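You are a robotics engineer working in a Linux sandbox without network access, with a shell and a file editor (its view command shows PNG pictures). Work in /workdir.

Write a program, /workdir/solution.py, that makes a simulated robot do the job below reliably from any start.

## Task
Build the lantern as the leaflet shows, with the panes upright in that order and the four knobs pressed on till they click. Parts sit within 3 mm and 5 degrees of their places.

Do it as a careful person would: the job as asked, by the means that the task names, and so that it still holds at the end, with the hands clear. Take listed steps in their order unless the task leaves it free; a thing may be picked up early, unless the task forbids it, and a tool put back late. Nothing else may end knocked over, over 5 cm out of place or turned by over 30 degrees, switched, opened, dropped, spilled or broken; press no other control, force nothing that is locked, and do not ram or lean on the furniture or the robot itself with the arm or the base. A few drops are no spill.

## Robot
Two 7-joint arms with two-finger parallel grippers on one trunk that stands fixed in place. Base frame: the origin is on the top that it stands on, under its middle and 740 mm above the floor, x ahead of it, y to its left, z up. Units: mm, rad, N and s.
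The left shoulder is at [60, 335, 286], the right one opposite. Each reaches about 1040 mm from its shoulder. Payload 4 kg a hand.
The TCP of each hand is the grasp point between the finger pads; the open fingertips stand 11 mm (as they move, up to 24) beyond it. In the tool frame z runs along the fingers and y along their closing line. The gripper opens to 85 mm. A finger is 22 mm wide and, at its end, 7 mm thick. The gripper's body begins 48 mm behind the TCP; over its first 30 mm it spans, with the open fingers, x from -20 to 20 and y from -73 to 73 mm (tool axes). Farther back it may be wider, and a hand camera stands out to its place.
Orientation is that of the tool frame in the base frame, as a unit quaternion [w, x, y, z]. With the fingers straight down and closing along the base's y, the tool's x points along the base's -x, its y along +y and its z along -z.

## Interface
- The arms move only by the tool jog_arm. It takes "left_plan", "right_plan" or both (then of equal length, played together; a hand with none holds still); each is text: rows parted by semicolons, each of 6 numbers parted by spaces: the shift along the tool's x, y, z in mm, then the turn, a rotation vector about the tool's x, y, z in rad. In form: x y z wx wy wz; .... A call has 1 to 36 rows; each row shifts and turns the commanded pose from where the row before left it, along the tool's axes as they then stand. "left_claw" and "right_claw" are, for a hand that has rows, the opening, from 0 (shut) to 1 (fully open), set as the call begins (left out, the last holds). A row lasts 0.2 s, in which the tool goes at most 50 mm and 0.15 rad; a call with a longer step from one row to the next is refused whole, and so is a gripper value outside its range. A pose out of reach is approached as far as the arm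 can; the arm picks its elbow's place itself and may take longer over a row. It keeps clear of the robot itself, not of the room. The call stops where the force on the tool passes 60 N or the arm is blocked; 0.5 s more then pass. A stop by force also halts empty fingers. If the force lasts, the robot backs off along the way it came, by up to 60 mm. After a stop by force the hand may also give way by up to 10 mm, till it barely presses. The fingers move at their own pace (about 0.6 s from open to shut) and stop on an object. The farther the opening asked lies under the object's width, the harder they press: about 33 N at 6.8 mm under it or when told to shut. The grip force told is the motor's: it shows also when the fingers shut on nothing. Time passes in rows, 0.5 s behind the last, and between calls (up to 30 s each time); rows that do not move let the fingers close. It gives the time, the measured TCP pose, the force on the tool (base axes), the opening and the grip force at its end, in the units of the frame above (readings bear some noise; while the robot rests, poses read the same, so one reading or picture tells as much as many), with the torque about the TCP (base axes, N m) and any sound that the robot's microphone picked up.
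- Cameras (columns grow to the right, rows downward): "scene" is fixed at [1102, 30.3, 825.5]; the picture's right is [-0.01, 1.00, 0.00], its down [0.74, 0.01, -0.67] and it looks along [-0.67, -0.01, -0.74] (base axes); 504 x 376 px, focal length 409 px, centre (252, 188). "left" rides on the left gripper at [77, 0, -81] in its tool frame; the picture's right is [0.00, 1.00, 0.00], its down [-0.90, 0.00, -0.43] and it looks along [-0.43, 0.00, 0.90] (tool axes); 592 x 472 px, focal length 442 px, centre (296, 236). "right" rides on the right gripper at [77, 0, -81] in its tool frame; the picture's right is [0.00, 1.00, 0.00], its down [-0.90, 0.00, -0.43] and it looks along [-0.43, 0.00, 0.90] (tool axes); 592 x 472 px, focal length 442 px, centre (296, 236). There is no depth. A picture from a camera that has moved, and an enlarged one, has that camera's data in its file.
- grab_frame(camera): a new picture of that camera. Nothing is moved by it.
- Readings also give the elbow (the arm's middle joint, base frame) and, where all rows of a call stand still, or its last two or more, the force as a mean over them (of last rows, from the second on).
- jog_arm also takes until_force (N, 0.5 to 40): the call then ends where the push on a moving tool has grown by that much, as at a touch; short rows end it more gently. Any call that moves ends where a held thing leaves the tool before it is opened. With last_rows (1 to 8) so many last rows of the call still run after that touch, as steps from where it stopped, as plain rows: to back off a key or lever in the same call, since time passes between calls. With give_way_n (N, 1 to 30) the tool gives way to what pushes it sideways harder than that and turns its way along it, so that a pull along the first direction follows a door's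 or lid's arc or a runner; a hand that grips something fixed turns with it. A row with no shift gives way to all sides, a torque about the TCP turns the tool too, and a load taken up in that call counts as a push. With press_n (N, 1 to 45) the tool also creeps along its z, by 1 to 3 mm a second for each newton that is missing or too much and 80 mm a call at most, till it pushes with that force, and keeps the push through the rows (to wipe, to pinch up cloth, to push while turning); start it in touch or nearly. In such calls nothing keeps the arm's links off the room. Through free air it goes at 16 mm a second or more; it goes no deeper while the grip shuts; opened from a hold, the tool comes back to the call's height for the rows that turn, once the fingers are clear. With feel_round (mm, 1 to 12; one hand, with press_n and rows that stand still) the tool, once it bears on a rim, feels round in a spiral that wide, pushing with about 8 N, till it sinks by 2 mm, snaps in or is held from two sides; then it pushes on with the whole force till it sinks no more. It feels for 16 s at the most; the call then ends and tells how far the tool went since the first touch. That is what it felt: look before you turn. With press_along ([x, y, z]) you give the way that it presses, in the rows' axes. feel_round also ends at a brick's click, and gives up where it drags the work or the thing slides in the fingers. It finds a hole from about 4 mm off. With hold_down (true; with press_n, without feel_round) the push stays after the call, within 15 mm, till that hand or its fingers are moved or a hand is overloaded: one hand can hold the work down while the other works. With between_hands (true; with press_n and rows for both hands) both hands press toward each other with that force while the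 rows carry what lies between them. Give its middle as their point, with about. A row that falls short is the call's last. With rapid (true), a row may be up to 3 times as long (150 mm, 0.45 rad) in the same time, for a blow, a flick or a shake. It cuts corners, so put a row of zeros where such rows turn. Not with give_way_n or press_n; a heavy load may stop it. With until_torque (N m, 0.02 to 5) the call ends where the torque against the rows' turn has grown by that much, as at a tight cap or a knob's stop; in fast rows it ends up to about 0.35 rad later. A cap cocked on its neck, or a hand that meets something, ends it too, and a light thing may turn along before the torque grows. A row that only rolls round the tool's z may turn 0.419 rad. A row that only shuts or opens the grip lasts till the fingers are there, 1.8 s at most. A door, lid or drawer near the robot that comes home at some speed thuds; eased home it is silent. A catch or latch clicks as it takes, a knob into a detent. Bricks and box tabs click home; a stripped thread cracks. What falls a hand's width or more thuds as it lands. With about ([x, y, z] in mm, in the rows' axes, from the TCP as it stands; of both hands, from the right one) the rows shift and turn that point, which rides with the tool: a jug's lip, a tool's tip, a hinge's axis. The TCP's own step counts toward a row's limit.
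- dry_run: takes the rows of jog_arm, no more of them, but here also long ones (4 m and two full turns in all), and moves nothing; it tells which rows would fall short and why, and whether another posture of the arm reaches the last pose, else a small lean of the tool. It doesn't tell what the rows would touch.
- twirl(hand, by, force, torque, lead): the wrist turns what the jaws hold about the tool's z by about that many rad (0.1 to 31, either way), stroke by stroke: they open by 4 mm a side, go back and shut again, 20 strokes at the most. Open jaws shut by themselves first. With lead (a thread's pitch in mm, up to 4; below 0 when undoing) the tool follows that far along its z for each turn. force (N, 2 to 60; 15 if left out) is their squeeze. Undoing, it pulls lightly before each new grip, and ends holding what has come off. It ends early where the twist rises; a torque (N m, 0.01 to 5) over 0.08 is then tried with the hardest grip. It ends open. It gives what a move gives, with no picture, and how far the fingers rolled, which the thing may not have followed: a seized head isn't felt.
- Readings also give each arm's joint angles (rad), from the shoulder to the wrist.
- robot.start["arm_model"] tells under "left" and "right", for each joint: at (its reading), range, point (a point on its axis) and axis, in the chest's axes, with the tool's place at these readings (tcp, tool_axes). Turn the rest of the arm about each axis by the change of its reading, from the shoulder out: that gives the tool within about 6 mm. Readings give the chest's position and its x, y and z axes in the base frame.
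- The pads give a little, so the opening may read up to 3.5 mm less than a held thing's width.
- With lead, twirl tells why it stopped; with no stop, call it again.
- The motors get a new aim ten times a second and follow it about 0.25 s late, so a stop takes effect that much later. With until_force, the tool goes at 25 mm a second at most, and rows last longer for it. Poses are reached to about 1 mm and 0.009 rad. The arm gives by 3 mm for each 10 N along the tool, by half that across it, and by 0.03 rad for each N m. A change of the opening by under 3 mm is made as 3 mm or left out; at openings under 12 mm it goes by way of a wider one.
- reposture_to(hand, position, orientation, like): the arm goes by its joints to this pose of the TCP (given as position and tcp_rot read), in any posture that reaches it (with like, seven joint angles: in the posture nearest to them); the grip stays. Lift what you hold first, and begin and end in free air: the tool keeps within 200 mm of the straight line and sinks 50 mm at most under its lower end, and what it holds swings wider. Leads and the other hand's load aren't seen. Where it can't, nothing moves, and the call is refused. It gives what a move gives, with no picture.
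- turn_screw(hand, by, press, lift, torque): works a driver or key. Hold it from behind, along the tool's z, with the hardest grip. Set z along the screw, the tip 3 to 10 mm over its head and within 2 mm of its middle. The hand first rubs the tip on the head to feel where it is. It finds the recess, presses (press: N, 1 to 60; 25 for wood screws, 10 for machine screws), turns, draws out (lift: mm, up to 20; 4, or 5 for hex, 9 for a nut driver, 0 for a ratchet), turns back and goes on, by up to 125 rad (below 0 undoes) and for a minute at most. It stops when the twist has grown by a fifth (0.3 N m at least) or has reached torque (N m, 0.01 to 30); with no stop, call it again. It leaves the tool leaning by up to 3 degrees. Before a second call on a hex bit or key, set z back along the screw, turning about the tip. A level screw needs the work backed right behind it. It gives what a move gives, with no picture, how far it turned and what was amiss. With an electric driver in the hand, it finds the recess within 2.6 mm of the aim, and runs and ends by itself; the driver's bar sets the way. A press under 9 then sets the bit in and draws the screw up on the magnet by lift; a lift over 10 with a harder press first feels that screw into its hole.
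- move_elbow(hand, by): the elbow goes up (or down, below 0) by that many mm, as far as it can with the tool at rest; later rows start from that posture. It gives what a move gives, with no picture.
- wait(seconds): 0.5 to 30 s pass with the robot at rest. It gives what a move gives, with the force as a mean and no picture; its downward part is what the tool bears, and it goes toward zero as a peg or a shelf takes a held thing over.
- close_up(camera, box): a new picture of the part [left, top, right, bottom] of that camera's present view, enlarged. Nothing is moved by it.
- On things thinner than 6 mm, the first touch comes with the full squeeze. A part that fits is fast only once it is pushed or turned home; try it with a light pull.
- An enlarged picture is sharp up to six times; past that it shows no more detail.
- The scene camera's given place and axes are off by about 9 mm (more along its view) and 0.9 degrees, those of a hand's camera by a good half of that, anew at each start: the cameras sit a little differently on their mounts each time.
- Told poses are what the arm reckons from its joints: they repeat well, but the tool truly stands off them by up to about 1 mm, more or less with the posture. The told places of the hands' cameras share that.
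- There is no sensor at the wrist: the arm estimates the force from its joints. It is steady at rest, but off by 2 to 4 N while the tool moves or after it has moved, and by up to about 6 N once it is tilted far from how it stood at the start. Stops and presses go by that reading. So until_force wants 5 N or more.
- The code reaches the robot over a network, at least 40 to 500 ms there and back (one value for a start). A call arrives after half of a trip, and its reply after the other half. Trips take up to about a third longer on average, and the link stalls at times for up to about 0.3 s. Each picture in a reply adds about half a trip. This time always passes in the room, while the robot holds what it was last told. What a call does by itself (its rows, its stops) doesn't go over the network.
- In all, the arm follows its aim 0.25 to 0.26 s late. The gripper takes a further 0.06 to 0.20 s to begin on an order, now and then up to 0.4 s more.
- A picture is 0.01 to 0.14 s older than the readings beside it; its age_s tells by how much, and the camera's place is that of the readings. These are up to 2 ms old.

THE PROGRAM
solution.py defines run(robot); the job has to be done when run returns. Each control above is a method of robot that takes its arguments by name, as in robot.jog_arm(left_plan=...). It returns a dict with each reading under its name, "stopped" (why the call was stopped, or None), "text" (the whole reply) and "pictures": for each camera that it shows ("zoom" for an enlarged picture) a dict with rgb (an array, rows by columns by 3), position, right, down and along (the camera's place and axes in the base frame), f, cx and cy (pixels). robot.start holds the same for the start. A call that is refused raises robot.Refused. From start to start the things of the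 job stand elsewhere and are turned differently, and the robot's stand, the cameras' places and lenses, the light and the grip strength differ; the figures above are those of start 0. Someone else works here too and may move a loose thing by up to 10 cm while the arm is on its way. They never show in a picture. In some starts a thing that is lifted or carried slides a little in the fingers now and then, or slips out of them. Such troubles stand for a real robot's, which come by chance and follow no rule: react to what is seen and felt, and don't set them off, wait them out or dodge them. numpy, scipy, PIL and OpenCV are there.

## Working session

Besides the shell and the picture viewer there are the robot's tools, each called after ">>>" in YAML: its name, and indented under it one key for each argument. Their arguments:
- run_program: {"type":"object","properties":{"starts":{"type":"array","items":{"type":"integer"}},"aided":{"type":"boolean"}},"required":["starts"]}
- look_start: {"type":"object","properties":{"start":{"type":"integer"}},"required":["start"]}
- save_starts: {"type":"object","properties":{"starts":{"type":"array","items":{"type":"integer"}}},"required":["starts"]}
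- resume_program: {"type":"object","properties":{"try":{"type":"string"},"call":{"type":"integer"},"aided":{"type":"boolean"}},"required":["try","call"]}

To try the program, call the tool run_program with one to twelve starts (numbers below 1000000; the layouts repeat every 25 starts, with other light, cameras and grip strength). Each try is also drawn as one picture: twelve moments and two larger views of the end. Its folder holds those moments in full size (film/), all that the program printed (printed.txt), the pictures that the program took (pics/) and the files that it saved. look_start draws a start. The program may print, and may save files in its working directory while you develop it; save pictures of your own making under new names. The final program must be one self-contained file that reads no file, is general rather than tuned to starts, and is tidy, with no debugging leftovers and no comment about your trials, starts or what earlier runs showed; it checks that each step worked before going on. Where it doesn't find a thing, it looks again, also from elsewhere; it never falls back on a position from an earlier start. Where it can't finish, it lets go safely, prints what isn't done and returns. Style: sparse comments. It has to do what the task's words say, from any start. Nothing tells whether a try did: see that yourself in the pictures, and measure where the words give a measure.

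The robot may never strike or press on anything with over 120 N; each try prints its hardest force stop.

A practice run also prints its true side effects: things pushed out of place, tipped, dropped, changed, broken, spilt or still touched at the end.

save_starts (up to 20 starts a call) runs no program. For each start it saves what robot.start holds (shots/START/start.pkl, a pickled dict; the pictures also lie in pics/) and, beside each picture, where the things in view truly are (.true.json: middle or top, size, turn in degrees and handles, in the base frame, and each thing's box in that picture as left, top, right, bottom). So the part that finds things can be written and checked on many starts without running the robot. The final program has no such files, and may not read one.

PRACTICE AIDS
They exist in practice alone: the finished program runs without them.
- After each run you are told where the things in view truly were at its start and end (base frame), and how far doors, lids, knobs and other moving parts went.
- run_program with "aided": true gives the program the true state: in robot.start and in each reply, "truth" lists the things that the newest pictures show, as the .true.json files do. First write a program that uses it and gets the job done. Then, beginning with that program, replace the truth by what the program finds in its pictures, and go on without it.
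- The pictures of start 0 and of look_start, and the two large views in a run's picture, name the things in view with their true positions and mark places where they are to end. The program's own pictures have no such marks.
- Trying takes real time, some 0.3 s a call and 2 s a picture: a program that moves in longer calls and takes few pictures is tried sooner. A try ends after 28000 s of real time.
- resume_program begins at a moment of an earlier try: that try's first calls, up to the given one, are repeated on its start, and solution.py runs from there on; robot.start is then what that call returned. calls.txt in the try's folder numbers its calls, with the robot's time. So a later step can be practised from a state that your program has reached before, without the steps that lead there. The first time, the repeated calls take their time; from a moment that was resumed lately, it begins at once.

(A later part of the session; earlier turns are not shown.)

```bash
cd /workdir && cat build.py dev_log.py dev_run.py sim.py st.py seg.sh ed.py core.py
```

```text
import sys,glob,base64,zlib
src=''.join(open(f).read() for f in sorted(glob.glob('src/*.py')))
args=sys.argv[1:]
if args[:1]==['dev']:
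    state=args[1:]; args=['dev_log.py','dev_run.py']
    src+='\n\nimport base64, zlib\nRESUME = '+('zlib.decompress(base64.b64decode(%r))'%base64.b64encode(zlib.compress(open(state[0],'rb').read())) if state else 'None')+'\n'
for f in args: src+='\n\n'+open(f).read()
open('solution.py','w').write(src)
compile(src,'solution.py','exec')
import pickle, time
np.set_printoptions(suppress=True, linewidth=200, precision=2)
_views = []
_LOG = open('log.txt', 'w')
_state = {'truth': None, 'calls': 0, 't': 0}
def note(*a):
    print('[c%d t%.0f v%d]' % (_state['calls'], _state['t'], len(_views) - 1), *a, file=_LOG, flush=True)
def _keep(view, extra=None):
    P = view.told
    pic = dict(position=P.p, right=P.x, down=P.y, along=P.z, f=view.f, cx=view.middle[0] + .5, cy=view.middle[1] + .5)
    pickle.dump(dict(pic=pic, png=cv2.imencode('.png', view.rgb)[1], cam=view.camera.name, mount=(view.camera.mount.p, view.camera.mount.R), truth=_state['truth'], extra=extra,
                     blockers=[(s.kind, s.pose.p, s.pose.R, s.half) for s in view.blockers]), open('view%03d.pkl' % len(_views), 'wb'))
    view.number = len(_views)
    _views.append(0)
def desc(t): return 'None' if t is None else '%s c%s yaw%.1f lean%.1f/%.0f'%(t.shape.name,t.centre.round(1),bearing(t.pose.x)/DEG,t.lean/DEG,bearing(t.pose.z)/DEG)
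def hook(owner, name, after):
    f = owner[name] if isinstance(owner, dict) else getattr(owner, name)
    def g(*a, **k):
        r = f(*a, **k); after(r, *a, **k); return r
    owner.__setitem__(name, g) if isinstance(owner, dict) else setattr(owner, name, g)
def _world():
    b = _state['bench']
    return dict(things=[(t.shape.name, t.pose.p, t.pose.R, t in b.built, t is b.arm.load) for t in b.things], tool=(b.arm.tool.p, b.arm.tool.R), width=b.arm.width, call=_state['calls'])
hook(Bench, '__init__', lambda r, b, *a: _state.update(bench=b))
hook(Arm, 'look', lambda v, *a, **k: _keep(v, _world()))
hook(Bench, 'overview', lambda v, *a, **k: _keep(v, _world()))
hook(globals(), 'likeliest', lambda r, g, v, o: g and g[0].shape is not LEAFLET and note('  likeliest', len(g), desc(r[0]), round(r[1], 2), r[0] and round(filled(r[0], v, o), 2)))
hook(globals(), 'calibrate', lambda r, c, t, *a: note('  calibrate', r, c.mount.p, rotvec(c.mount.R) / DEG, desc(t[0])))
hook(globals(), 'align', lambda r, v, *a: r or note('  align failed'))
hook(Bench, 'add_leaflet', lambda r, b, v: note('leaflet', len(v), desc(r)))
hook(Bench, 'straighten', lambda r, b, t: r and note('STRAIGHTENED', t))
hook(Bench, 'inspect', lambda r, b, t, *a, **k: note('inspect', r, desc(t)))
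hook(Bench, 'sightings', lambda r, *a, **k: note('sightings', [desc(t) for t in r[:4]]))
hook(Arm, 'travel', lambda r, a, g, *x, **k: r or note('  no way to', a.chain.polar(g)))
hook(Trouble, '__init__', lambda r, e, *a: note('TROUBLE', *a))
class Spy:
    def __init__(s, robot): s.r = robot; s.start = robot.start; s.Refused = robot.Refused
    def __getattr__(s, n):
        def call(**k):
            _state['calls'] += 1
            r = getattr(s.r, n)(**k)
            _state['t'] = r.get('t', _state['t'])
            if r.get('truth'): _state['truth'] = r['truth']
            odd = [l for l in r['text'].split('\n') if not l.startswith(('t:', 'left_', 'right_', 'chest', 'left joints', 'right joints', 'taken', 'every row', 'stops so far')) and 'of its own' not in l]
            if odd or r['stopped']: note('   ', n, str(r['stopped']).replace('the force on the tool changed by as much as was asked; the commanded pose now lies on the row\'s line, as far along as the tool got', 'touch'), [o[:230] for o in odd if str(r['stopped']) not in o])
            return r
        return call
def _off(part, t):
    d = t.inv() @ part.pose
    return d.p, rotvec(d.R) / DEG
hook(Planner, 'grasp', lambda r, p, *a: note('plan', p.part.shape.name, r[0].name, 'tilt', round(between(r[1].hand.z, -Z) / DEG), r[1].exact, r[1].hand.p, r[3], r[0].chain.polar(r[2]), 'cpu', round(time.process_time())))
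hook(Builder, 'take', lambda r, b, p: note('took', desc(p), 'width', b.arm.width, b.arm.reply[b.arm.name + '_finger_force']))
hook(Builder, 'gauge', lambda r, b, v: note('  gauge', len(v), round(r, 2), (b.arm.grip @ b.grasp.hand) @ (Z * 12) - Z * 12, rotvec((b.arm.grip @ b.grasp.hand).R) / DEG))
_line_up = Builder.line_up
def line_up(b, p, t, d, tol):
    note('  off', *_off(p, t), 'drift', b.arm.drifts[-1], len(b.arm.drifts)); return _line_up(b, p, t, d, tol)
Builder.line_up = line_up
hook(Builder, 'watch', lambda r, b, p, g: g and note('  watch', len(r), desc(g[0]), [round(fit(copies(g), [v], level(.01, .01, .01), 1, b.others(*g)), 2) for v in r]))
hook(Builder, 'lower', lambda r, b, p, t, d: note('  lower', r is None, *(_off(p, t) if r is None else [r - t.p - Z * d])))
hook(globals(), 'likeliest_hole', lambda r, m, s: m and note('  hole', r, 'last miss', m[-1], 'sight', s))
hook(Builder, 'press', lambda r, b, *a: note('PRESSED', b.all_clicked()))
hook(Builder, 'put', lambda r, b, p: note('PUT', r, desc(p), *_off(p, min(b.seats(p.shape), key=lambda s: apart(s, p.pose)))))
hook(Arm, 'jog', lambda r, a, p, w=None, **k: 'press_n' in k and note('  pressed', k['press_n'], a.tool.p, a.reply[a.name + '_wrist_force'], a.width))
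hook(Arm, 'travel', lambda r, a, g, *x, **k: r and apart(a.tool, g) > 4 and note('  arrived off', a.tool.p - g.p, twist_between(a.tool, g)))
def _save(r, b, *a):
    S = dict(things=[(t.shape.name, t.pose.p, t.pose.R) for t in b.things], built=[b.things.index(t) for t in b.built], boards=[b.things.index(t) for t in b.boards], arm=b.arms.index(b.arm),
             arms=[(a.camera.mount.p, a.camera.mount.R, a.calibrated, a.offsets, a.aim.p, a.aim.R, {k: v for k, v in a.reply.items() if k != 'pictures'}) for a in b.arms], scene=(b.scene.mount.p, b.scene.mount.R), picture=b.picture.rgb,
             start=b.arm.robot.start, calls=_state['calls'])
    pickle.dump(S, open('state%04d.pkl' % _state['calls'], 'wb')); note('STATE', len(b.built))
hook(Builder, 'mount', _save); hook(Bench, 'survey', _save)
_run = run
def run(robot):
    robot = Spy(robot)
    if RESUME:
        S = pickle.loads(RESUME); robot.start = S['start']; _state['calls'] = S['calls']
        def survey(b):
            names = {s.name: s for s in STEPS + [BASE, LEAFLET, POST_BOARD, PANE_BOARD]}
            b.things = [Thing(names[n], Pose(p, R)) for n, p, R in S['things']]
            b.built, b.boards, b.arm, b.unknown = [b.things[k] for k in S['built']], [b.things[k] for k in S['boards']], b.arms[S['arm']], 0
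            for a, (p, R, c, o, ap, aR, reply) in zip(b.arms, S['arms']):
                a.camera.mount, a.calibrated, a.offsets, a.aim = Pose(p, R), c, o, Pose(ap, aR); a.read(reply); a.clicks = 0
            b.arm.clicks = max(0, sum(t.shape is KNOB for t in b.built) - 1)
            b.scene.mount = Pose(*S['scene']); b.picture = b.scene.sight.without([]); b.picture.rgb = S['picture']
        Builder.survey, Builder.unfold = survey, lambda b: None
    try: _run(robot)
    except Exception:
        import traceback; note(traceback.format_exc()); print(traceback.format_exc()[-700:])
    note('END cpu', time.process_time())
DROPS = {}
_travel = Arm.travel
def travel(a, goal, solids, *x, **k):
    share = a.load and DROPS.get(a.load.shape.name, []) and DROPS[a.load.shape.name].pop(0)
    if not share: return _travel(a, goal, solids, *x, **k)
    def jog(poses, width=None):
        n = max(1, int(share * len(poses))); Arm.jog(a, poses[:n]); note('TROUBLE TESTDROP', desc(a.load))
        Arm.jog(a, poses[n - 1:n] * 2 + poses[n:n + 2], a.width + 12); raise a.loss()
    a.jog = jog
    try: return _travel(a, goal, solids, *x, **k)
    finally: del a.jog
Arm.travel = travel
def _follows(ok, a, path, solids):
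    q = a.joints
    for pose in path * bool(ok): q = a.chain.solve(q, pose)
    a.foreseen = q
hook(Arm, 'follows', _follows)
def _elbow(r, a, g, *x, **k):
    if r:
        d = norm(a.chain.forward(a.foreseen)[1][3] - a.chain.forward(a.joints)[1][3])
        if d > 30: note('  elbow off', round(d), a.foreseen, a.joints)
hook(Arm, 'travel', _elbow)
# kinematic offline simulation with perfect vision:  sim.py starts... [drop=P] [seed=N] [v]
from core import *
from tr import truth
import time,core
G=core.__dict__
opt=dict(a.split('=') for a in sys.argv[1:] if '=' in a); VERB='v' in sys.argv
class Kin(FakeRobot):
    def __init__(s,start):
        super().__init__(start); s.t=0; s.A={}
        for n in ('left','right'):
            c=Chain(s.start['arm_model'][n],Pose(s.start['chest position'],np.array(s.start['chest axes']).T)); q=np.array(s.start[n+'_joint angles'])
            w,x,y,z=s.start[n+'_tcp_rot']
            s.A[n]=dict(c=c,q=q,aim=Pose(s.start[n+'_position'],Rotation.from_quat([x,y,z,w]).as_matrix()),w=85,f=0)
            s.start['pictures'][n].update(s.pic(n))
        s.held=0
    def pic(s,n):
        if n=='scene': return s.start['pictures'][n]
        P=s.A[n]['aim']@LENS; return dict(s.start['pictures'][n],position=P.p,right=P.x,down=P.y,along=P.z)
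    def reply(s,text=''):
        r=dict(stopped=None,text=text,t=s.t)
        for n,a in s.A.items():
            x,y,z,w=Rotation.from_matrix(a['aim'].R).as_quat()
            r.update({n+'_tcp_rot':[w,x,y,z],n+'_position':a['aim'].p,n+'_width':a['w'],n+'_finger_force':a['f'],n+'_joint angles':a['q']})
        return r
    def play(s,k):
        n='left' if 'left_plan' in k else 'right'; a=s.A[n]; aim,q,ok=a['aim'],a['q'],True
        for row in k[n+'_plan'].split(';'):
            v=np.array(row.split(),float); aim=aim@Pose(v[:3],turn(v[3:])); q2=a['c'].solve(q,aim)
            if q2 is None: ok=False
            else: q=q2
        return n,a,aim,q,ok
    def dry_run(s,**k): s.t+=.3; return s.reply('' if s.play(k)[4] else 'fall short')
    def jog_arm(s,**k):
        n,a,aim,q,ok=s.play(k); a.update(aim=aim,q=q); s.t+=.8+.2*k[n+'_plan'].count(';')
        for row in k[n+'_plan'].split(';'):
            v=np.array(row.split(),float); assert norm(v[:3])<=50 and norm(v[3:])<=.15,v
        if not ok: log('SHORT',a['c'].polar(aim),q)
        if n+'_claw' in k: w=k[n+'_claw']*85; a['w']=max(w,s.held); a['f']=30*(w<s.held); s.held*=w<s.held
        return s.reply()
    def reposture_to(s,hand,position,orientation,like):
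        w,x,y,z=orientation; s.A[hand].update(aim=Pose(position,Rotation.from_quat([x,y,z,w]).as_matrix()),q=np.array(like)); s.t+=7; return s.reply()
    def grab_frame(s,camera): return dict(pictures={camera:s.pic(camera)})
    def close_up(s,camera,box): return dict(pictures={'zoom':s.pic(camera)})
EV=[]
def log(*a):
    EV.append(a[0])
    if VERB: print('   ',*a,flush=True)
def rest(shape,xy,R,others):
    t=Thing(shape,Pose(flat((*xy[:2],0))-flat(R@shape.centre)+Z*200,R))
    for _ in range(60): t.pose=t.pose.shifted(-Z*gaps(t.pose@shape.hull,others,300).min())
    return t
def layout(s,r):
    T=truth(s); g=lambda n:[t for t in T if t['name'].endswith(n)]; P=lambda t,z=0:standing(flat(t['centre'])+Z*z,t['yaw']*DEG)
    base=Thing(BASE,P(g('base')[0])); posts=[Thing(POST,P(t,16)) for t in g('post')]
    pb=Thing(POST_BOARD,Pose(flat(np.mean([p.pose.p for p in posts],0)),posts[0].pose.R)@Pose(-Y*75))
    panes=[Thing(p,P(g(p.name)[0],9)) for p in PANES]
    qb=Thing(PANE_BOARD,Pose(flat(np.mean([p.pose.p for p in panes],0)),panes[0].pose.R)@Pose(X*75))
    L=P(g('leaflet')[0]) if g('leaflet') else pb.pose@Pose((225,263,0))
    W=[base,Thing(LEAFLET,L@Pose(-Y*93)@LEAFLET_REST),qb,pb,Thing(FRAME,P(g('frame')[0],9))]+posts+panes
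    K=g('knob')
    while len(K)<4: K.append(dict(centre=pb.pose@(-80+50*len(K),-90,0),tilt=0))
    for sh,ts in ((TEALIGHT,g('tealight')),(KNOB,K)):
        for t in ts: W.append(rest(sh,t['centre'],turn(Z*r.uniform(0,7))@turn(Y*t['tilt']*DEG),pb.solids))
    return W
def settle(b,part,lean_only=False):
    sh=part.shape; lean=part.lean/DEG
    if sh in (TEALIGHT,KNOB):
        new=(0 if lean<55 else 136) if sh is TEALIGHT else (0 if lean<25 else 86 if lean<120 else 150)
        part.pose=rest(sh,part.centre,turn(Z*bearing(part.pose.z))@turn(Y*new*DEG),solids_of(b.boards)).pose
def drop(b,part,r):
    sh=part.shape
    for _ in range(500):
        xy=part.centre+r.uniform()*(b.built[0].centre-part.centre)+r.normal(0,60,3); yaw=turn(Z*r.uniform(0,7))
        R=yaw@{TEALIGHT:tilted(r.choice([0,136])),KNOB:tilted(r.choice([0,86,86,150])),POST:tilted(90)@QUARTERS[r.integers(4)],FRAME:Pose()}.get(sh,tilted(90)@QUARTERS[1]).R
        t=rest(sh,xy,R,b.others(part))
        low=(t.pose@sh.hull)[:,2].min()
        if low<17 and gaps(flat(t.centre)[None]+Z*low,b.others(part))[0]<2 and gaps(t.pose@sh.hull+Z*5,b.trunk()).min()>1 and t.centre[0]>30 and b.things[1].pose.local(t.centre)[2]>0: part.pose=t.pose; return
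def simulate(s,seed,pdrop):
    r=np.random.default_rng(seed*100+s); R=Kin(s); b=Builder(R); del EV[:]; b.plans=[]; b.r=r; b.pdrop=pdrop
    b.picture=b.scene.sight.without([x for a in b.arms for x in a.solids()])
    b.unfold(); b.things=layout(s,r); b.built=b.things[:1]; b.boards=b.things[2:4]
    t0=time.time()
    try:
        if not b.glance(b.things[1].centre): log('NOGLANCE')
        b.unknown=0; b.calibrate(); b.build(); b.leave(); res='ok'
    except Trouble as e: res='FAIL at %d: %s'%(len(b.built),e)
    from collections import Counter
    print(s,res,'t%.0f cpu%.0f maxplan%.1f'%(R.t,time.time()-t0,max(b.plans)),'takes',len(b.plans),dict(Counter(e for e in EV if e not in('plan','put'))),flush=True)
    return b
G['fit']=lambda *a,**k:.8; G['align']=lambda *a,**k:True; G['calibrate']=lambda c,t,v,o:np.zeros(len(v))
def inspect(b,thing,ways=None,border=25):
    n=3 if thing.shape in (KNOB,POST) else 2; v=b.views_of(thing,n,border)
    if len(v)<n: log('FEWVIEWS',desc(thing),len(v))
    return True
Bench.inspect=inspect
def wrapm(c,n,f):
    o=getattr(c,n); setattr(c,n,lambda *a,**k:f(o,*a,**k))
def close_on(o,a,width,gently): a.robot.held=0; a.set_width(width+6); a.robot.held=width; a.set_width(0)
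wrapm(Arm,'close_on',close_on)
def plan(o,p,*a):
    t=time.time()
    try: r=o(p,*a)
    finally: B[0].plans.append(time.time()-t)
    log('plan',desc(p.part),r[0].name,'tilt',round(between(r[1].hand.z,-Z)/DEG),r[1].exact,r[1].hand.p,r[3],r[0].chain.polar(r[2]),'%.1fs'%(time.time()-t)); return r
wrapm(Planner,'grasp',plan); B=[None]
wrapm(Builder,'__init__',lambda o,b,r:(o(b,r),B.__setitem__(0,b))[0])
def put(o,b,p):
    if not hasattr(p,'was') and setattr(p,'was',1) is None and b.r.uniform()<b.pdrop:
        b.arm.release(85); b.go(b.home(b.arm)); drop(b,p,b.r); raise Trouble('drop '+p.shape.name.split()[-1])
    r=o(b,p); log('put',r,desc(p),b.arm.chain.polar(b.arm.tool))
    if not r: settle(b,p)
    return r
wrapm(Builder,'put',put)
def lower(b,part,target,depth): b.arm.glide(b.arm.tool.shifted(target.p-part.pose.p-Z*SLACK*(not depth)))
Builder.lower=lower
def jog(o,a,poses,width=None,**k):
    r=o(a,poses,width,**k); a.clicks+='press_n' in k
    return 'touch' if a.width==0 and k.get('until_force')==7 else r
wrapm(Arm,'jog',jog)
wrapm(Trouble,'__init__',lambda o,e,m:(o(e,m),log(m.replace('the ','').replace('does not sit in its place','stop')))[0])
wrapm(Bench,'straighten',lambda o,b,t:(lambda q,r:(r and log('str%.1f'%t,q),r)[1])(b.arm.joints,o(b,t)))
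wrapm(Arm,'travel',lambda o,a,g,*x,**k:o(a,g,*x,**k) or log('noway',a.name,a.chain.polar(a.aim),a.chain.polar(g)))
if __name__=='__main__':
    for s in [int(a) for a in sys.argv[1:] if a.isdigit()]: simulate(s,int(opt.get('seed',0)),float(opt.get('drop',0)))
# st.py run [starts]: compact per-part summary: name/tilt(+misses)(!troubles)
import sys,glob,re
for d in sorted(glob.glob('/workdir/runs/%03d_*'%int(sys.argv[1]))):
    if len(sys.argv)>2 and d.split('start')[1] not in sys.argv[2:]: continue
    out=[]
    for l in open(d+'/log.txt'):
        m=re.search(r'\[c(\d+) t(\d+).*plan (.*?) (right|left) tilt (\d+) (\w+)',l)
        if m: out.append('| %s%s%s%s'%(m[3].split()[0][:4],'L'*(m[4]=='left'),'' if m[5]=='0' else m[5],'~'*(m[6]=='False')))
        elif 'lower False' in l: out.append('x')
        elif 'TROUBLE' in l: out.append('[c%s %s]'%(l[2:].split()[0],l.split('TROUBLE')[1].strip().replace('the ','').replace('does not sit in its place','stop')[:46]))
        elif 'inspect False' in l: out.append('?')
        elif 'heard' in l: out.append(l.split('heard: ')[1].split("'")[0])
        elif 'STRAIGHT' in l: out.append('STR')
        elif 'Traceback' in l: out.append('CRASH')
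        elif 'END' in l: out.append(l.split(']')[0])
    print(d.split('start')[1]+':',' '.join(out).replace('x x','xx').replace('x x','xx'))
#!/bin/bash
# seg.sh run start c0 c1 pattern
awk -v a=$3 -v b=$4 '{c=substr($1,3)+0} c>=a&&c<=b' /workdir/runs/$(printf %03d $1)_start$2/log.txt | grep "$5" | sed 's/ t[0-9]* / /; s/  */ /g; s/\[ /[/g; s/ \]/]/g; s/ drift.*//' | cut -c1-${6:-150}
def rep(f,a,b,n=1):
    p='/workdir/'+(f if '.' in f else 'src/'+[x for x in __import__('os').listdir('/workdir/src') if x.startswith(f+'_')][0])
    s=open(p).read(); assert s.count(a)==n,(f,s.count(a),a[:80]); open(p,'w').write(s.replace(a,b))
def repdef(f,name,b):
    """replace a def (method or function) by name"""
    import re
    p='/workdir/src/'+[x for x in __import__('os').listdir('/workdir/src') if x.startswith(f+'_')][0]
    L=open(p).read().split('\n'); ks=[k for k,l in enumerate(L) if re.match(r'\s*def %s\('%name,l) and len(l)-len(l.lstrip())<=4]; assert len(ks)==1,(name,ks)
    k=ks[0]; ind=len(L[k])-len(L[k].lstrip()); e=k+1
    while e<len(L) and (not L[e].strip() or len(L[e])-len(L[e].lstrip())>ind): e+=1
    while not L[e-1].strip(): e-=1
    if b: L[k:e]=b.strip('\n').split('\n')
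    else: del L[k:e+(1 if ind else 2)]
    open(p,'w').write('\n'.join(L))
import glob,pickle,sys
for _f in sorted(glob.glob('/workdir/src/*.py')): exec(compile(open(_f).read(),_f,'exec'))
np.set_printoptions(suppress=True,linewidth=200,precision=2)
from mont import mont
class Cam0(Camera):
    def __init__(s,name): s.name=name; s.mount=Pose()
def load_view(f,cams):
    d=pickle.load(open(f,'rb')); cam=cams.setdefault(d['cam'],Cam0(d['cam']))
    d['pic']['rgb']=cv2.imdecode(d['png'],1)
    v=View(d['pic'],cam); v.blockers=[Solid(k,Pose(p,R),h) for k,p,R,h in d['blockers']]; v.info=d; v.mount=Pose(*d['mount']); return v
def load_run(n,start=None,which=None):
    run=glob.glob('/workdir/runs/%03d_*%s'%(n,'' if start is None else 'start%d'%start))[0]; cams={}
    V=[load_view(f,cams) for f in (sorted(glob.glob(run+'/view*.pkl')) if which is None else [run+'/view%03d.pkl'%i for i in which])]
    for v in V: v.camera.mount=v.mount
    return V
def draw(v,things,others=(),k=1,im=None,col=(0,0,255)):
    if im is None: im=cv2.resize(v.rgb[:,:,::-1],None,fx=k,fy=k,interpolation=cv2.INTER_CUBIC)
    if things:
        for u in v.project(visible(things,v,others)[:,:3]): cv2.circle(im,tuple(np.round(((u+.5)*k-.5)*16).astype(int)),12,col,-1,cv2.LINE_AA,4)
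    return im
def desc(t): return '%s c%s yaw%.1f lean%.1f'%(t.shape.name,t.centre.round(1),bearing(t.pose.x)/DEG,t.lean/DEG)
def truths(V):
    out=[]
    for v in V:
        for t in v.info['truth'] or []:
            if not any(o['name']==t['name'] and o['centre']==t['centre'] for o in out): out.append(t)
    return out
def cal12(s):
    V=load_run(12,s); T=truths(V); t=[t for t in T if 'base' in t['name']][0]
    b=Thing(BASE,standing(flat(t['centre']),t['yaw']*DEG))
    for _ in range(2): calibrate(V[1].camera,[b],V[7:12])
    return V,T,b
SHAPES={s.name:s for s in [BASE,POST,FRAME,TEALIGHT,KNOB,POST_BOARD,PANE_BOARD,POST_RACK,PANE_RACK,LEAFLET]+PANES}
def world(v):
    out=[]
    for n,p,R,built,held in v.info['extra']['things']:
        t=Thing(SHAPES[n],Pose(p,R)); t.built=built; t.held=held; out.append(t)
    return out
class FakeRobot:
    class Refused(Exception): pass
    def __init__(s,start): s.start=pickle.load(open('/workdir/shots/%d/start.pkl'%start,'rb'))
def builder(n,s,i,shot=None):
    v=load_run(n,s,[i])[0]; b=Builder(FakeRobot(s%25 if shot is None else shot)); b.things=world(v); b.built=[t for t in b.things if t.built]; b.built.sort(key=lambda t:t.shape is not BASE)
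    b.boards=[t for t in b.things if t.shape in (PANE_BOARD,POST_BOARD)]; b.unknown=0; b.picture=load_run(n,s,[0])[0]
    for a in b.arms: a.aim=a.tool=b.home(a); a.joints=a.chain.posture(a.tool)
    return b
```

```bash
cd /workdir && python3 st.py 20; python3 st.py 21 | cut -c1-900; grep -h "PUT True" runs/020_start*/log.txt runs/021_start*/log.txt | sed 's/.*PUT True //; s/  */ /g' | awk '{print}' | grep -v knob | cut -c1-120 | sort | head -70
```

```text
1: | teal8 | post x | post | post | post8 xx | blos | sun | leaf | snow | fram22 | knob8~ [c371 knob stop] | knob~ [c396 knob stop] | knob45 snap | knob15 snap | knob30 snap | knob30 snap [c554 t900 v178
22: | teal52 [c60 tealight slipped out of fingers] | teal | post | post | post | post7 | blos | sun | leaf7 | snow | fram22 | knob38~ [c386 right arm found no free way] [c395 knob stop] | knob45 snap | knob15 snap | knob15 snap | knob23 snap [c554 t933 v178
24: | teal | post x | post | post | post8 | blos | sun | leaf | snow | fram22 | knob30 xxxxx [c396 knob has shifted in fingers] snap | knob38 STR snap | knob30~ [c491 knob stop] | knob~ [c516 knob stop] | knob~ [c541 knob stop] | knob~ [c566 knob stop] | knob~ [c591 knob stop] | knob~ [c616 knob stop] | knob~ [c641 knob stop] | knob7~ [c650 right arm found no free way] | knob30 xxxx snap | knob~ [c714 right arm found no free way] | knob~ [c739 knob stop] | knob~ [c764 knob stop] | knob~ [c789 knob stop] | knob~ [c814 knob stop] | knob~ [c839 knob stop] | knob~ [c851 knob is no longer where it was seen] ? | knob38 STR STR snap [c913 t1474 v271
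8: | teal | post | post | post8 xxxxxxxxxx STR | post23 | blos | sun7 | leaf7 | snow | framL | knob snap STR | knobL23~ [c480 knob stop] | knob45 snap | knob snap | knob8 snap [c604 t1177 v201
9: ? ? ? | tealL120 STR [c108 left arm found no free way] [c108 left arm found no free way] [c108 left arm found no free way] [c108 left arm found no free way] [c108 left arm found no free way] [c108 left arm found no free way] [c108 left arm found no free way] [c108 left arm found no free way] [c108 left arm found no free way] [c108 left arm found no free way] [c108 left arm found no free way] [c108 left arm found no free way] [c108 left arm found no free way] [c108 left arm found no free way] [c108 left arm found no free way] thud, thud [c116 t247 v30
10: STR | teal7 | post [c96 TESTDROP post c[ 418.5 -158.3  112.3] yaw8.0 l] [c97 post slipped out of fingers] | post x [c131 post stop] | post xxxxxxxxxx [c214 post does not go in] | post [c252 TESTDROP post c[ 425.8 -176.2  198.5] yaw18.2 ] thud [c253 post slipped out of fingers] ? ? ? ? ? | post135 STR [c321 right arm found no free way] ? STR ? ? STR ? ? ? ? ? ? [c442 post lies where no hand can take it] [c451 post lies where no hand can take it] ? ? ? STR ? ? STR ? ? ? ? [c568 post lies where no hand can take it] STR ? ? ? ? ? ? ? STR ? ? STR ? ? ? ? ? ? [c751 post lies where no hand can take it] ? ? ? ? ? ? ? STR STR ? ? ? ? ? ? ? ? ? ? ? ? ? ? [c990 no post was found] | post45 [c1015 post slipped out of fingers] STR ? ? ? ? ? ? STR ? STR STR ? STR [c1132 post lies where no hand can take it] ? ? ? ? ? ? ? ? ? ? STR ? STR ? ? ? ? ? ? ? ? ? ? [c1368 no post was found] ? ? ? ? ? ? ? ? ?
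12: | teal7 | post [c92 TESTDROP post c[ 350.  -143.9  108.6] yaw-3.4 ] [c93 post slipped out of fingers] | post | post | post8 xxxxx [c226 post does not go in] [c229 TESTDROP post c[ 496.6 -118.5  204.6] yaw-174.] thud [c230 post slipped out of fingers] | post90 [c262 post stop] | post90 xxxxxxxxxxxx [c343 post has shifted in fingers] [c352 post stop] | post112 [c377 post stop] | post90 [c402 post stop] | post90 [c427 post stop] | post90 [c453 post stop] | post90 xxxxxxxxx [c519 post has shifted in fingers] [c528 post stop] | post45 ? ? ? ? ? ? STR STR ? STR STR | post120 [c658 right arm found no free way] ? STR ? ? ? ? ? ? STR ? ? STR ? STR STR | post15 [c788 post is no longer where it was seen] STR STR | post112 STR [c805 right arm found no free way] STR ? STR STR STR STR STR ? STR STR ? STR ? STR ? ? ? ? ? ? ? STR ? STR ? ? ? ? ? ? ? ? ? ? | postL82 [c1110 post is no longer where it 
2: | teal | post [c90 TESTDROP post c[ 376.1 -152.4  111.7] yaw8.6 l] [c91 post slipped out of fingers] | post | post xx | post8 xx ? ? | post90 [c243 TESTDROP post c[ 441.2 -307.6  207.8] yaw149.4] thud [c244 post slipped out of fingers] STR | post98 [c278 post stop] | post90 [c303 post stop] | post90 [c328 post stop] | post120 [c353 post stop] | post75 [c378 post stop] | post112 [c404 post stop] | post90 [c429 post stop] | post82 [c455 post stop] | post45 x | blos [c513 TESTDROP blossom pane c[ 617.4 -155.6  213.7] ] thud [c514 blossom pane slipped out of fingers] | blos90 [c537 right arm found no free way] [c549 blossom pane stop] | blos90 [c566 blossom pane slipped out of fingers] ? ? | blos128 [c613 blossom pane has shifted in fingers] [c622 there is no place for blossom pane] | blos60 ? ? [c669 base was not where it had been seen] [c674 blossom pane has shifted in fingers] [c683 bl
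20: | teal7 | post [c90 TESTDROP post c[ 374.7 -174.2  115.1] yaw-3.2 ] [c91 post slipped out of fingers] | post | post STR | post8 ? | post98 [c216 fingers did not close well on post] [c228 post lies where no hand can take it] [c237 post lies where no hand can take it] [c246 post lies where no hand can take it] [c255 post lies where no hand can take it] [c265 post lies where no hand can take it] [c274 post lies where no hand can take it] [c283 post lies where no hand can take it] [c292 post lies where no hand can take it] [c301 post lies where no hand can take it] [c311 post lies where no hand can take it] [c320 post lies where no hand can take it] [c329 post lies where no hand can take it] [c338 post lies where no hand can take it] [c338 post lies where no hand can take it] [c340 t607 v102
blossom pane c[ 466.4 -120.6 67.9] yaw-152.9 lean0.2/58 [ 0.04 -0.12 -1.3 ] [ 0.13 -0.21 0.66]
blossom pane c[ 467.3 -220.9 69.5] yaw-168.0 lean0.1/-125 [-0.48 -0.32 -0.09] [-0.05 0.06 0.08]
blossom pane c[ 489.4 -207.7 69.4] yaw-173.2 lean0.1/92 [0.51 0.14 0.07] [ 0.09 -0.01 -0.18]
blossom pane c[ 526. -215. 69.9] yaw168.4 lean0.2/165 [-0.19 -0.44 -0.2 ] [0.01 0.24 0.25]
blossom pane c[440.9 -26.9 70.7] yaw-136.8 lean0.2/-152 [-0.42 0.11 0.24] [ 0.05 0.19 -0.05]
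frame c[ 457.7 -180.4 125.2] yaw-167.9 lean0.1/-152 [ 0.67 -0.21 -0.37] [-0.04 0.14 0.19]
frame c[ 484.7 -166.2 124.9] yaw7.1 lean0.2/-168 [ 0.28 0.06 -0.18] [ 0.02 -0.23 -1.37]
frame c[ 533.8 -174.3 125. ] yaw167.7 lean0.2/147 [ 0.52 -0.78 -0.79] [ 0.08 0.22 -0.09]
frame c[410. 2.1 125.4] yaw133.5 lean0.2/119 [-0.22 0.28 -0.46] [0.05 0.22 0.02]
leaf pane c[ 449.3 -139.2 69.8] yaw-168.2 lean0.0/17 [ 0.29 -0.28 0.17] [ 0. -0.04 -0.23]
leaf pane c[ 480.2 -123.8 69.6] yaw-172.8 lean0.4/-62 [-0.49 -0.73 0.36] [-0.34 -0.13 0.02]
leaf pane c[ 543.9 -132.8 70.8] yaw168.4 lean0.3/-179 [-0.49 -0.55 -0.17] [-0.07 0.3 0.29]
leaf pane c[382.6 34.1 70.7] yaw-136.5 lean0.1/-177 [ 0.08 -0.04 0.3 ] [ 0.04 0.04 -0.1 ]
post c[ 408.6 -148.1 72.4] yaw-78.1 lean0.1/-64 [0.14 0.04 0.13] [-0.01 0.06 -0.06]
post c[ 411.1 -183. 74. ] yaw-14.8 lean0.3/-35 [-0.82 0.21 0.72] [ 0.11 0.28 -0.58]
post c[ 425.8 -229.9 73.1] yaw10.8 lean0.1/-9 [-0.41 -0.01 0.15] [ 0.03 0.07 -0.97]
post c[ 426.9 -244.7 73.4] yaw-4.5 lean0.3/-4 [-0.27 0.12 0.32] [-0. 0.28 -0.65]
post c[ 428.8 -139.7 72.8] yaw-62.1 lean0.4/-40 [-0.19 -0. 0.19] [-0.15 0.37 0.58]
post c[ 432.8 -102. 71.7] yaw-104.3 lean0.5/103 [ 0.1 -0.37 -0.28] [ 0.25 -0.48 -0.06]
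post c[ 432.9 -161.4 73. ] yaw-94.1 lean0.2/3 [0.16 0.17 0.6 ] [-0.25 -0.03 -0.45]
post c[ 438. -129.6 72.4] yaw-82.4 lean0.4/73 [-0.23 0.11 0.03] [-0.18 -0.39 0.29]
post c[ 447.2 -212.8 72.4] yaw6.1 lean0.2/150 [-0.41 0.43 -0.02] [-0.12 -0.16 -0.83]
post c[ 466.1 -214.8 72.5] yaw26.8 lean0.1/-16 [-0.2 -0.13 0.26] [ 0.09 0.09 -0.02]
post c[ 485.3 -206.8 74.1] yaw-12.5 lean0.3/-38 [0.26 0.3 0.92] [ 0.14 0.3 -0.48]
post c[ 490.3 -130.2 72.3] yaw-167.7 lean0.2/-169 [ 0.07 -0.21 0.11] [0. 0.18 0.49]
post c[ 492.7 -203.2 73.5] yaw75.0 lean0.3/111 [0.07 0.37 0.68] [-0.17 0.23 -0.93]
post c[ 503. -101.1 71.9] yaw-152.6 lean0.1/-59 [ 0.4 -0.56 -0.21] [-0.14 -0.01 0.53]
post c[ 503. -124.5 73.6] yaw-102.5 lean0.1/-66 [0.04 0.84 1.62] [-0.09 0.12 -0.43]
post c[ 508.3 -212.2 72.4] yaw100.5 lean0.1/-48 [0.09 0.09 0.1 ] [ 0.03 -0.06 -1.32]
post c[ 511. -249.5 73.6] yaw85.5 lean0.3/92 [0.22 0.04 0.66] [-0.03 0.31 -0.85]
post c[ 521.4 -119.8 72.1] yaw-172.3 lean0.3/-51 [-0.09 -0.07 -0.17] [-0.28 -0.17 0.2 ]
post c[ 531.5 -203. 73. ] yaw97.1 lean0.2/23 [0. 0.59 0.32] [ 0.17 0.05 -0.23]
post c[ 541.7 -177.2 72. ] yaw115.5 lean0.3/74 [-0.75 -0.61 0.06] [ 0.19 0.21 -0.1 ]
post c[ 566.8 -224.2 73.8] yaw77.1 lean0.3/99 [-0.08 -0.19 0.71] [-0.13 0.32 -0.73]
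post c[ 569. -188.5 73.6] yaw115.2 lean0.1/-88 [0.37 0.09 1.2 ] [-0.02 -0.05 0.86]
post c[ 585.2 -141.9 74. ] yaw168.0 lean0.4/-39 [-0.45 0.01 1.36] [-0.19 -0.36 -0.04]
post c[352. 3.7 74.4] yaw-47.2 lean0.5/138 [0.4 0.11 1.12] [ 0.04 -0.52 -0.55]
post c[412.1 -55.3 74.1] yaw42.3 lean0.6/38 [-0.14 0.15 0.59] [ 0.05 0.62 -1.2 ]
post c[412.3 63. 72.8] yaw-137.3 lean0.4/57 [ 0.05 -0.36 0.24] [ 0.1 -0.38 -0.54]
post c[472.4 2.5 74.2] yaw132.6 lean0.6/144 [ 0.09 -0.28 1.06] [-0.11 0.56 -0.38]
snowflake pane c[ 417.7 -188.4 69.6] yaw-77.9 lean0.2/163 [-0.34 0.62 0.31] [ 0.16 -0.09 0.07]
snowflake pane c[ 443.4 -171.8 69.7] yaw-82.7 lean0.3/12 [ 0.29 -0.24 0.39] [-0.34 -0.03 -0.15]
snowflake pane c[ 492.8 -165.3 70. ] yaw-101.9 lean0.4/-160 [-0.34 0.04 -0.41] [ 0.31 0.19 -0.04]
snowflake pane c[380.8 -25.4 70.8] yaw-46.5 lean0.2/-161 [ 0.53 -0.12 0.06] [ 0.2 -0.09 -0.03]
sun pane c[ 447.4 -176.9 69.4] yaw-63.2 lean0.3/-46 [-0.59 -0.03 0.01] [-0.1 0.33 0.08]
sun pane c[ 499.7 -171.1 69.8] yaw-77.9 lean0.1/-81 [-0.53 0.34 -0.01] [0.01 0.13 0.16]
sun pane c[ 527. -161.2 69.5] yaw-82.7 lean0.1/117 [ 0.09 0.4 -0. ] [ 0.03 -0.09 -0.01]
sun pane c[ 575.5 -182.8 70.2] yaw-101.9 lean0.3/-133 [-0.26 0.19 -0.21] [0.17 0.28 0.13]
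sun pane c[442.3 32. 70. ] yaw133.2 lean0.5/-46 [ 0.3 -0.5 -0.16] [ 0.01 -0.51 0.02]
tealight c[ 458. -180.3 31.5] yaw-157.9 lean1.3/-3 [0.84 0.02 0.35] [-0.53 -1.14 0.18]
tealight c[ 462.6 -152.4 31.8] yaw-154.2 lean1.3/-20 [ 0.59 -0.49 0.34] [-0.91 -0.87 -0.12]
tealight c[ 471.6 -206. 31.7] yaw-164.0 lean0.9/-28 [ 0.86 -0.02 0.54] [-0.63 -0.64 -0.28]
tealight c[ 484.4 -166. 31. ] yaw-162.7 lean1.3/-16 [ 0.48 -0.32 0.31] [-0.73 -1.12 0.23]
tealight c[ 484.9 -158.1 31. ] yaw-162.4 lean1.0/-18 [0.89 0.17 0.21] [-0.56 -0.8 0.24]
tealight c[ 514.7 -168.3 31.3] yaw-156.0 lean1.3/11 [0.23 0.17 0.3 ] [-0.3 -1.26 -0.13]
tealight c[ 534.9 -174.1 32. ] yaw-161.8 lean1.0/-26 [ 0.15 -0.27 0.73] [-0.73 -0.74 0.13]
tealight c[412.7 3.2 32.5] yaw-136.8 lean1.2/26 [0.68 0.02 0.74] [-0.36 -1.14 -0.13]
```

```bash
cd /workdir && cp -r src src_bak4 && cat tg.py && ./seg.sh 20 8 150 235 'watch\|gauge\|lower\|hole' 140 | head -50
```

```text
from core import *
def setup(n,s,i):
    V=load_run(n,s,[i,i+1,i+2,i+3]); W0=world(V[0]); W=world(V[2]); near,far=V[:2]; far.camera.mount=V[3].mount
    t0,t2=Pose(*V[0].info['extra']['tool']),Pose(*V[2].info['extra']['tool'])
    part=[t for t in W if t.held][0]; part.pose=t0@t2.inv()@part.pose
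    return near,far,part,W,t0
if __name__=='__main__':
    near,far,part,W,tool=setup(21,10,51); o=solids_of([t for t in W if t is not part]); ax=tool.R.T; piv=tool@(Z*12)
    firm=freedom(ax*[[.7],[.4],[.7]],ax*.6*DEG); ims=[]
    for dx in (-2,-1,0,1,2,3,4):
        t=copies([part],Pose(tool.x*dx)); fit(t,[near,far],firm/2,1.2,o,piv); sh=fit(t,[near,far],firm/2,1.2,o,piv)
        print(dx,round(sh,3),(t[0].pose@(Z*90)-part.pose@(Z*90))@tool.R,(t[0].pose.p-part.pose.p)@tool.R,[round(fit(copies(t),[v],firm/100,1,o),2) for v in (near,far)],[len(visible(t,v,o)) for v in (near,far)])
        if dx in (0,3):
            im=draw(far,t+[W[0]],o,k=4); u=(far.project(part.pose.p)*4).astype(int); ims.append(im[u[1]-330:u[1]+130,u[0]-170:u[0]+170])
    im=draw(far,[],k=4); ims.append(im[u[1]-330:u[1]+130,u[0]-170:u[0]+170])
    im=draw(near,[part,W[0]],k=4); u=(near.project(part.pose.p)*4).astype(int); ims.append(im[u[1]-130:u[1]+330,u[0]-170:u[0]+170])
    cv2.imwrite('v/a.png',np.hstack(ims))
[c156 v47] watch 2 base c[413.4 2.5 10.6] yaw133.1 lean0.0/0 [0.68, 0.75]
[c156 v47] gauge 2 0.78 [-0.96 0.23 -1.35] [-0.32 0.94 -0.96]
[c160 v49] watch 2 base c[412.5 1.7 11.1] yaw132.7 lean0.0/0 [0.67, 0.73]
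[c160 v49] gauge 2 0.83 [0.71 0.48 -4.39] [-0.08 0.61 -0.68]
[c163 v51] watch 2 base c[413.1 2.1 10.9] yaw132.7 lean0.0/0 [0.68, 0.77]
[c163 v51] gauge 2 0.83 [0.29 0.39 -3.79] [-0.11 0.8 -0.68]
[c165 v51] lower False [0.34 0.05 18.09] [0.32 0. 0.31]
[c167 v53] watch 2 base c[412.7 2.4 10.8] yaw132.7 lean0.0/0 [0.68, 0.76]
[c167 v53] gauge 2 0.82 [0.27 0.41 -3.52] [-0.05 0.71 -0.72]
[c169 v53] lower False [0.57 0. 18.69] [0.39 0.1 0.33]
[c171 v55] watch 2 base c[412.6 2.5 10.7] yaw132.7 lean0.0/0 [0.67, 0.78]
[c171 v55] gauge 2 0.82 [0.04 0.39 -3.32] [-0.07 0.84 -0.81]
[c173 v55] lower False [-0.45 -0.21 17.86] [0.38 -0.04 0.31]
[c175 v57] watch 2 base c[412.5 2.3 10.5] yaw132.6 lean0.0/0 [0.67, 0.78]
[c175 v57] gauge 2 0.85 [0.24 0.42 -3.35] [-0.05 0.79 -0.81]
[c177 v57] lower False [-0.85 -0.34 18.24] [0.4 0.01 0.39]
[c179 v59] watch 2 base c[412.4 2.3 10.5] yaw132.5 lean0.0/0 [0.68, 0.79]
[c179 v59] gauge 2 0.85 [0.03 0.42 -3.3] [-0.03 0.99 -0.88]
[c181 v59] lower False [-0.64 -0.22 18.61] [0.43 -0.19 0.6]
[c183 v61] watch 2 base c[412.4 2.5 10.5] yaw132.5 lean0.0/0 [0.66, 0.79]
[c183 v61] gauge 2 0.84 [-0.04 0.43 -3.21] [-0.02 1.02 -0.96]
[c185 v61] lower False [0.38 0.15 18.64] [0.55 -0.18 0.65]
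[c187 v63] watch 2 base c[412.2 2.3 10.4] yaw132.5 lean0.0/0 [0.67, 0.78]
[c187 v63] gauge 2 0.83 [-0.02 0.41 -3.31] [-0.04 1.05 -0.93]
[c189 v63] lower False [0.85 -0.11 17.83] [0.53 -0.21 0.63]
[c191 v65] watch 2 base c[412.3 2.3 10.5] yaw132.5 lean0.0/0 [0.67, 0.78]
[c191 v65] gauge 2 0.82 [0.08 0.43 -3.09] [-0.01 0.96 -0.93]
[c193 v65] lower False [-0. -0. 17.36] [0.55 -0.11 0.59]
[c195 v67] watch 2 base c[412.4 2.8 10.6] yaw132.5 lean0.0/0 [0.66, 0.79]
[c195 v67] gauge 2 0.82 [-0.21 0.41 -2.85] [-0.05 1.05 -1.04]
[c197 v67] lower False [0.12 -0.7 18.19] [0.43 -0.26 0.73]
[c199 v69] watch 2 base c[412.4 2.6 10.5] yaw132.5 lean0.0/0 [0.67, 0.78]
[c199 v69] gauge 2 0.83 [-0.05 0.42 -3.15] [-0.07 1.05 -1.01]
[c201 v69] lower False [1.13 0.45 18.42] [0.41 -0.25 0.7]
[c203 v71] watch 2 base c[412.5 2.1 10.8] yaw132.4 lean0.0/0 [0.69, 0.78]
[c203 v71] gauge 2 0.83 [0.38 0.44 -4.08] [-0.05 0.98 -0.84]
[c206 v73] watch 2 base c[412.4 2.2 10.7] yaw132.4 lean0.0/0 [0.68, 0.78]
[c206 v73] gauge 2 0.83 [0.25 0.39 -3.64] [-0.12 0.98 -0.81]
[c207 v73] lower True [-0.71 -0.21 1.17] [0.2 0.14 0.71]
[c211 v75] watch 2 base c[411.4 1.9 10.6] yaw133.4 lean0.0/0 [0.65, 0.76]
```

```bash
cd /workdir && for s in 10 12 2; do echo -n "$s: "; grep -h "lower False" runs/021_start$s/log.txt | sed 's/.*lower False//; s/  */ /g' | tr -d '\n' | cut -c1-700; echo; done; grep -n "until_force" src_bak3/g_build.py | cut -c1-200; grep -n "heights" src_bak3/g_build.py | cut -c1-220; sed -n 165,167p runs/020_start8/calls.txt | cut -c1-700; ./seg.sh 20 8 164 169 'jog_arm' 300
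```

```text
10:  [ 0.43 -0.08 0.12] [-0.44 -0.85 -1.9 ] [-0.41 -0.56 -1.96] [-0.4 0.17 -1.23] [ 0.11 -0.14 -0.43] [-0.81 0.18 -1.36] [-0.75 0.01 -0.97] [ 0.31 0.85 -0.63] [-0.36 0.13 -0.53] [-0.27 -0.39 -1.62] [ 0.16 0.59 -0.3 ]

12:  [-0.22 0.46 5.63] [0.51 0.55 5.6 ] [0.41 0.01 6.05] [0.42 0.55 5.45] [-0.64 0.58 5.59] [0.68 0.16 8.72] [ 0.05 -0.21 8.3 ] [-0.32 0.44 8.36] [-0.13 0.05 9.34] [-0.48 -0.25 9.24] [-0.21 0.15 8.76] [0.12 0.21 8.73] [ 0.07 0.81 10.15] [0.09 0. 9.88] [-0.09 -0.08 9.05] [-0.09 -0.12 10.19] [0.2 0.07 8.98] [-0.45 0.27 9.34] [-0.16 0.64 9.53] [-0.41 -0.02 8.64] [-0.88 -0.15 7.75] [ 0.11 -0.16 8.12] [0.1 0.04 7.6 ] [-0.09 0.21 8.56] [-0.21 -0.37 7.48] [ 0.09 -0.18 8.51]

2:  [ 0.07 -0.38 -1.53] [ 0.15 0.02 -1.98] [ 0.13 -0.01 -1.59] [ 0.04 -0.3 -2.24] [ 0.38 0.32 -1.72]

120:        if not arm.allows([arm.aiming(goal)]) or (arm.glide(arm.aiming(goal), 4, until_force=8) and apart(arm.tool, goal) > 3):
129:        if arm.glide(arm.aim.shifted(Z * 30), 5, until_force=20):
233:        if arm.jog(arm.way(above, 4) + arm.way(goal, 4, above) + [goal] * 2, until_force=8):
242:        arm.jog([goal.shifted(Z * height) for height in heights if height > -3.5], until_force=7)
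262:        if not arm.glide(arm.aiming(touching(R, -12)), 2.5, until_force=7):
286:        arm.glide(arm.aim.shifted(Z * (20 - arm.aim.p[2])), 5, 0, until_force=7)
298:            if arm.glide(arm.aim.shifted(way * 30), 5, until_force=20):
241:        heights = np.r_[depth + 7, np.arange(depth + 7, depth - 5, -1.3), np.arange(depth - 5, 7, -9), np.arange(min(7, depth - 5), -4, -1)]
242:        arm.jog([goal.shifted(Z * height) for height in heights if height > -3.5], until_force=7)
165 329.5 s jog_arm
166 329.9 s close_up
167 330.5 s close_up
[c164 v51] jog_arm stopped in row 12 (right hand): touch []
[c168 v53] jog_arm stopped in row 11 (right hand): touch []
```

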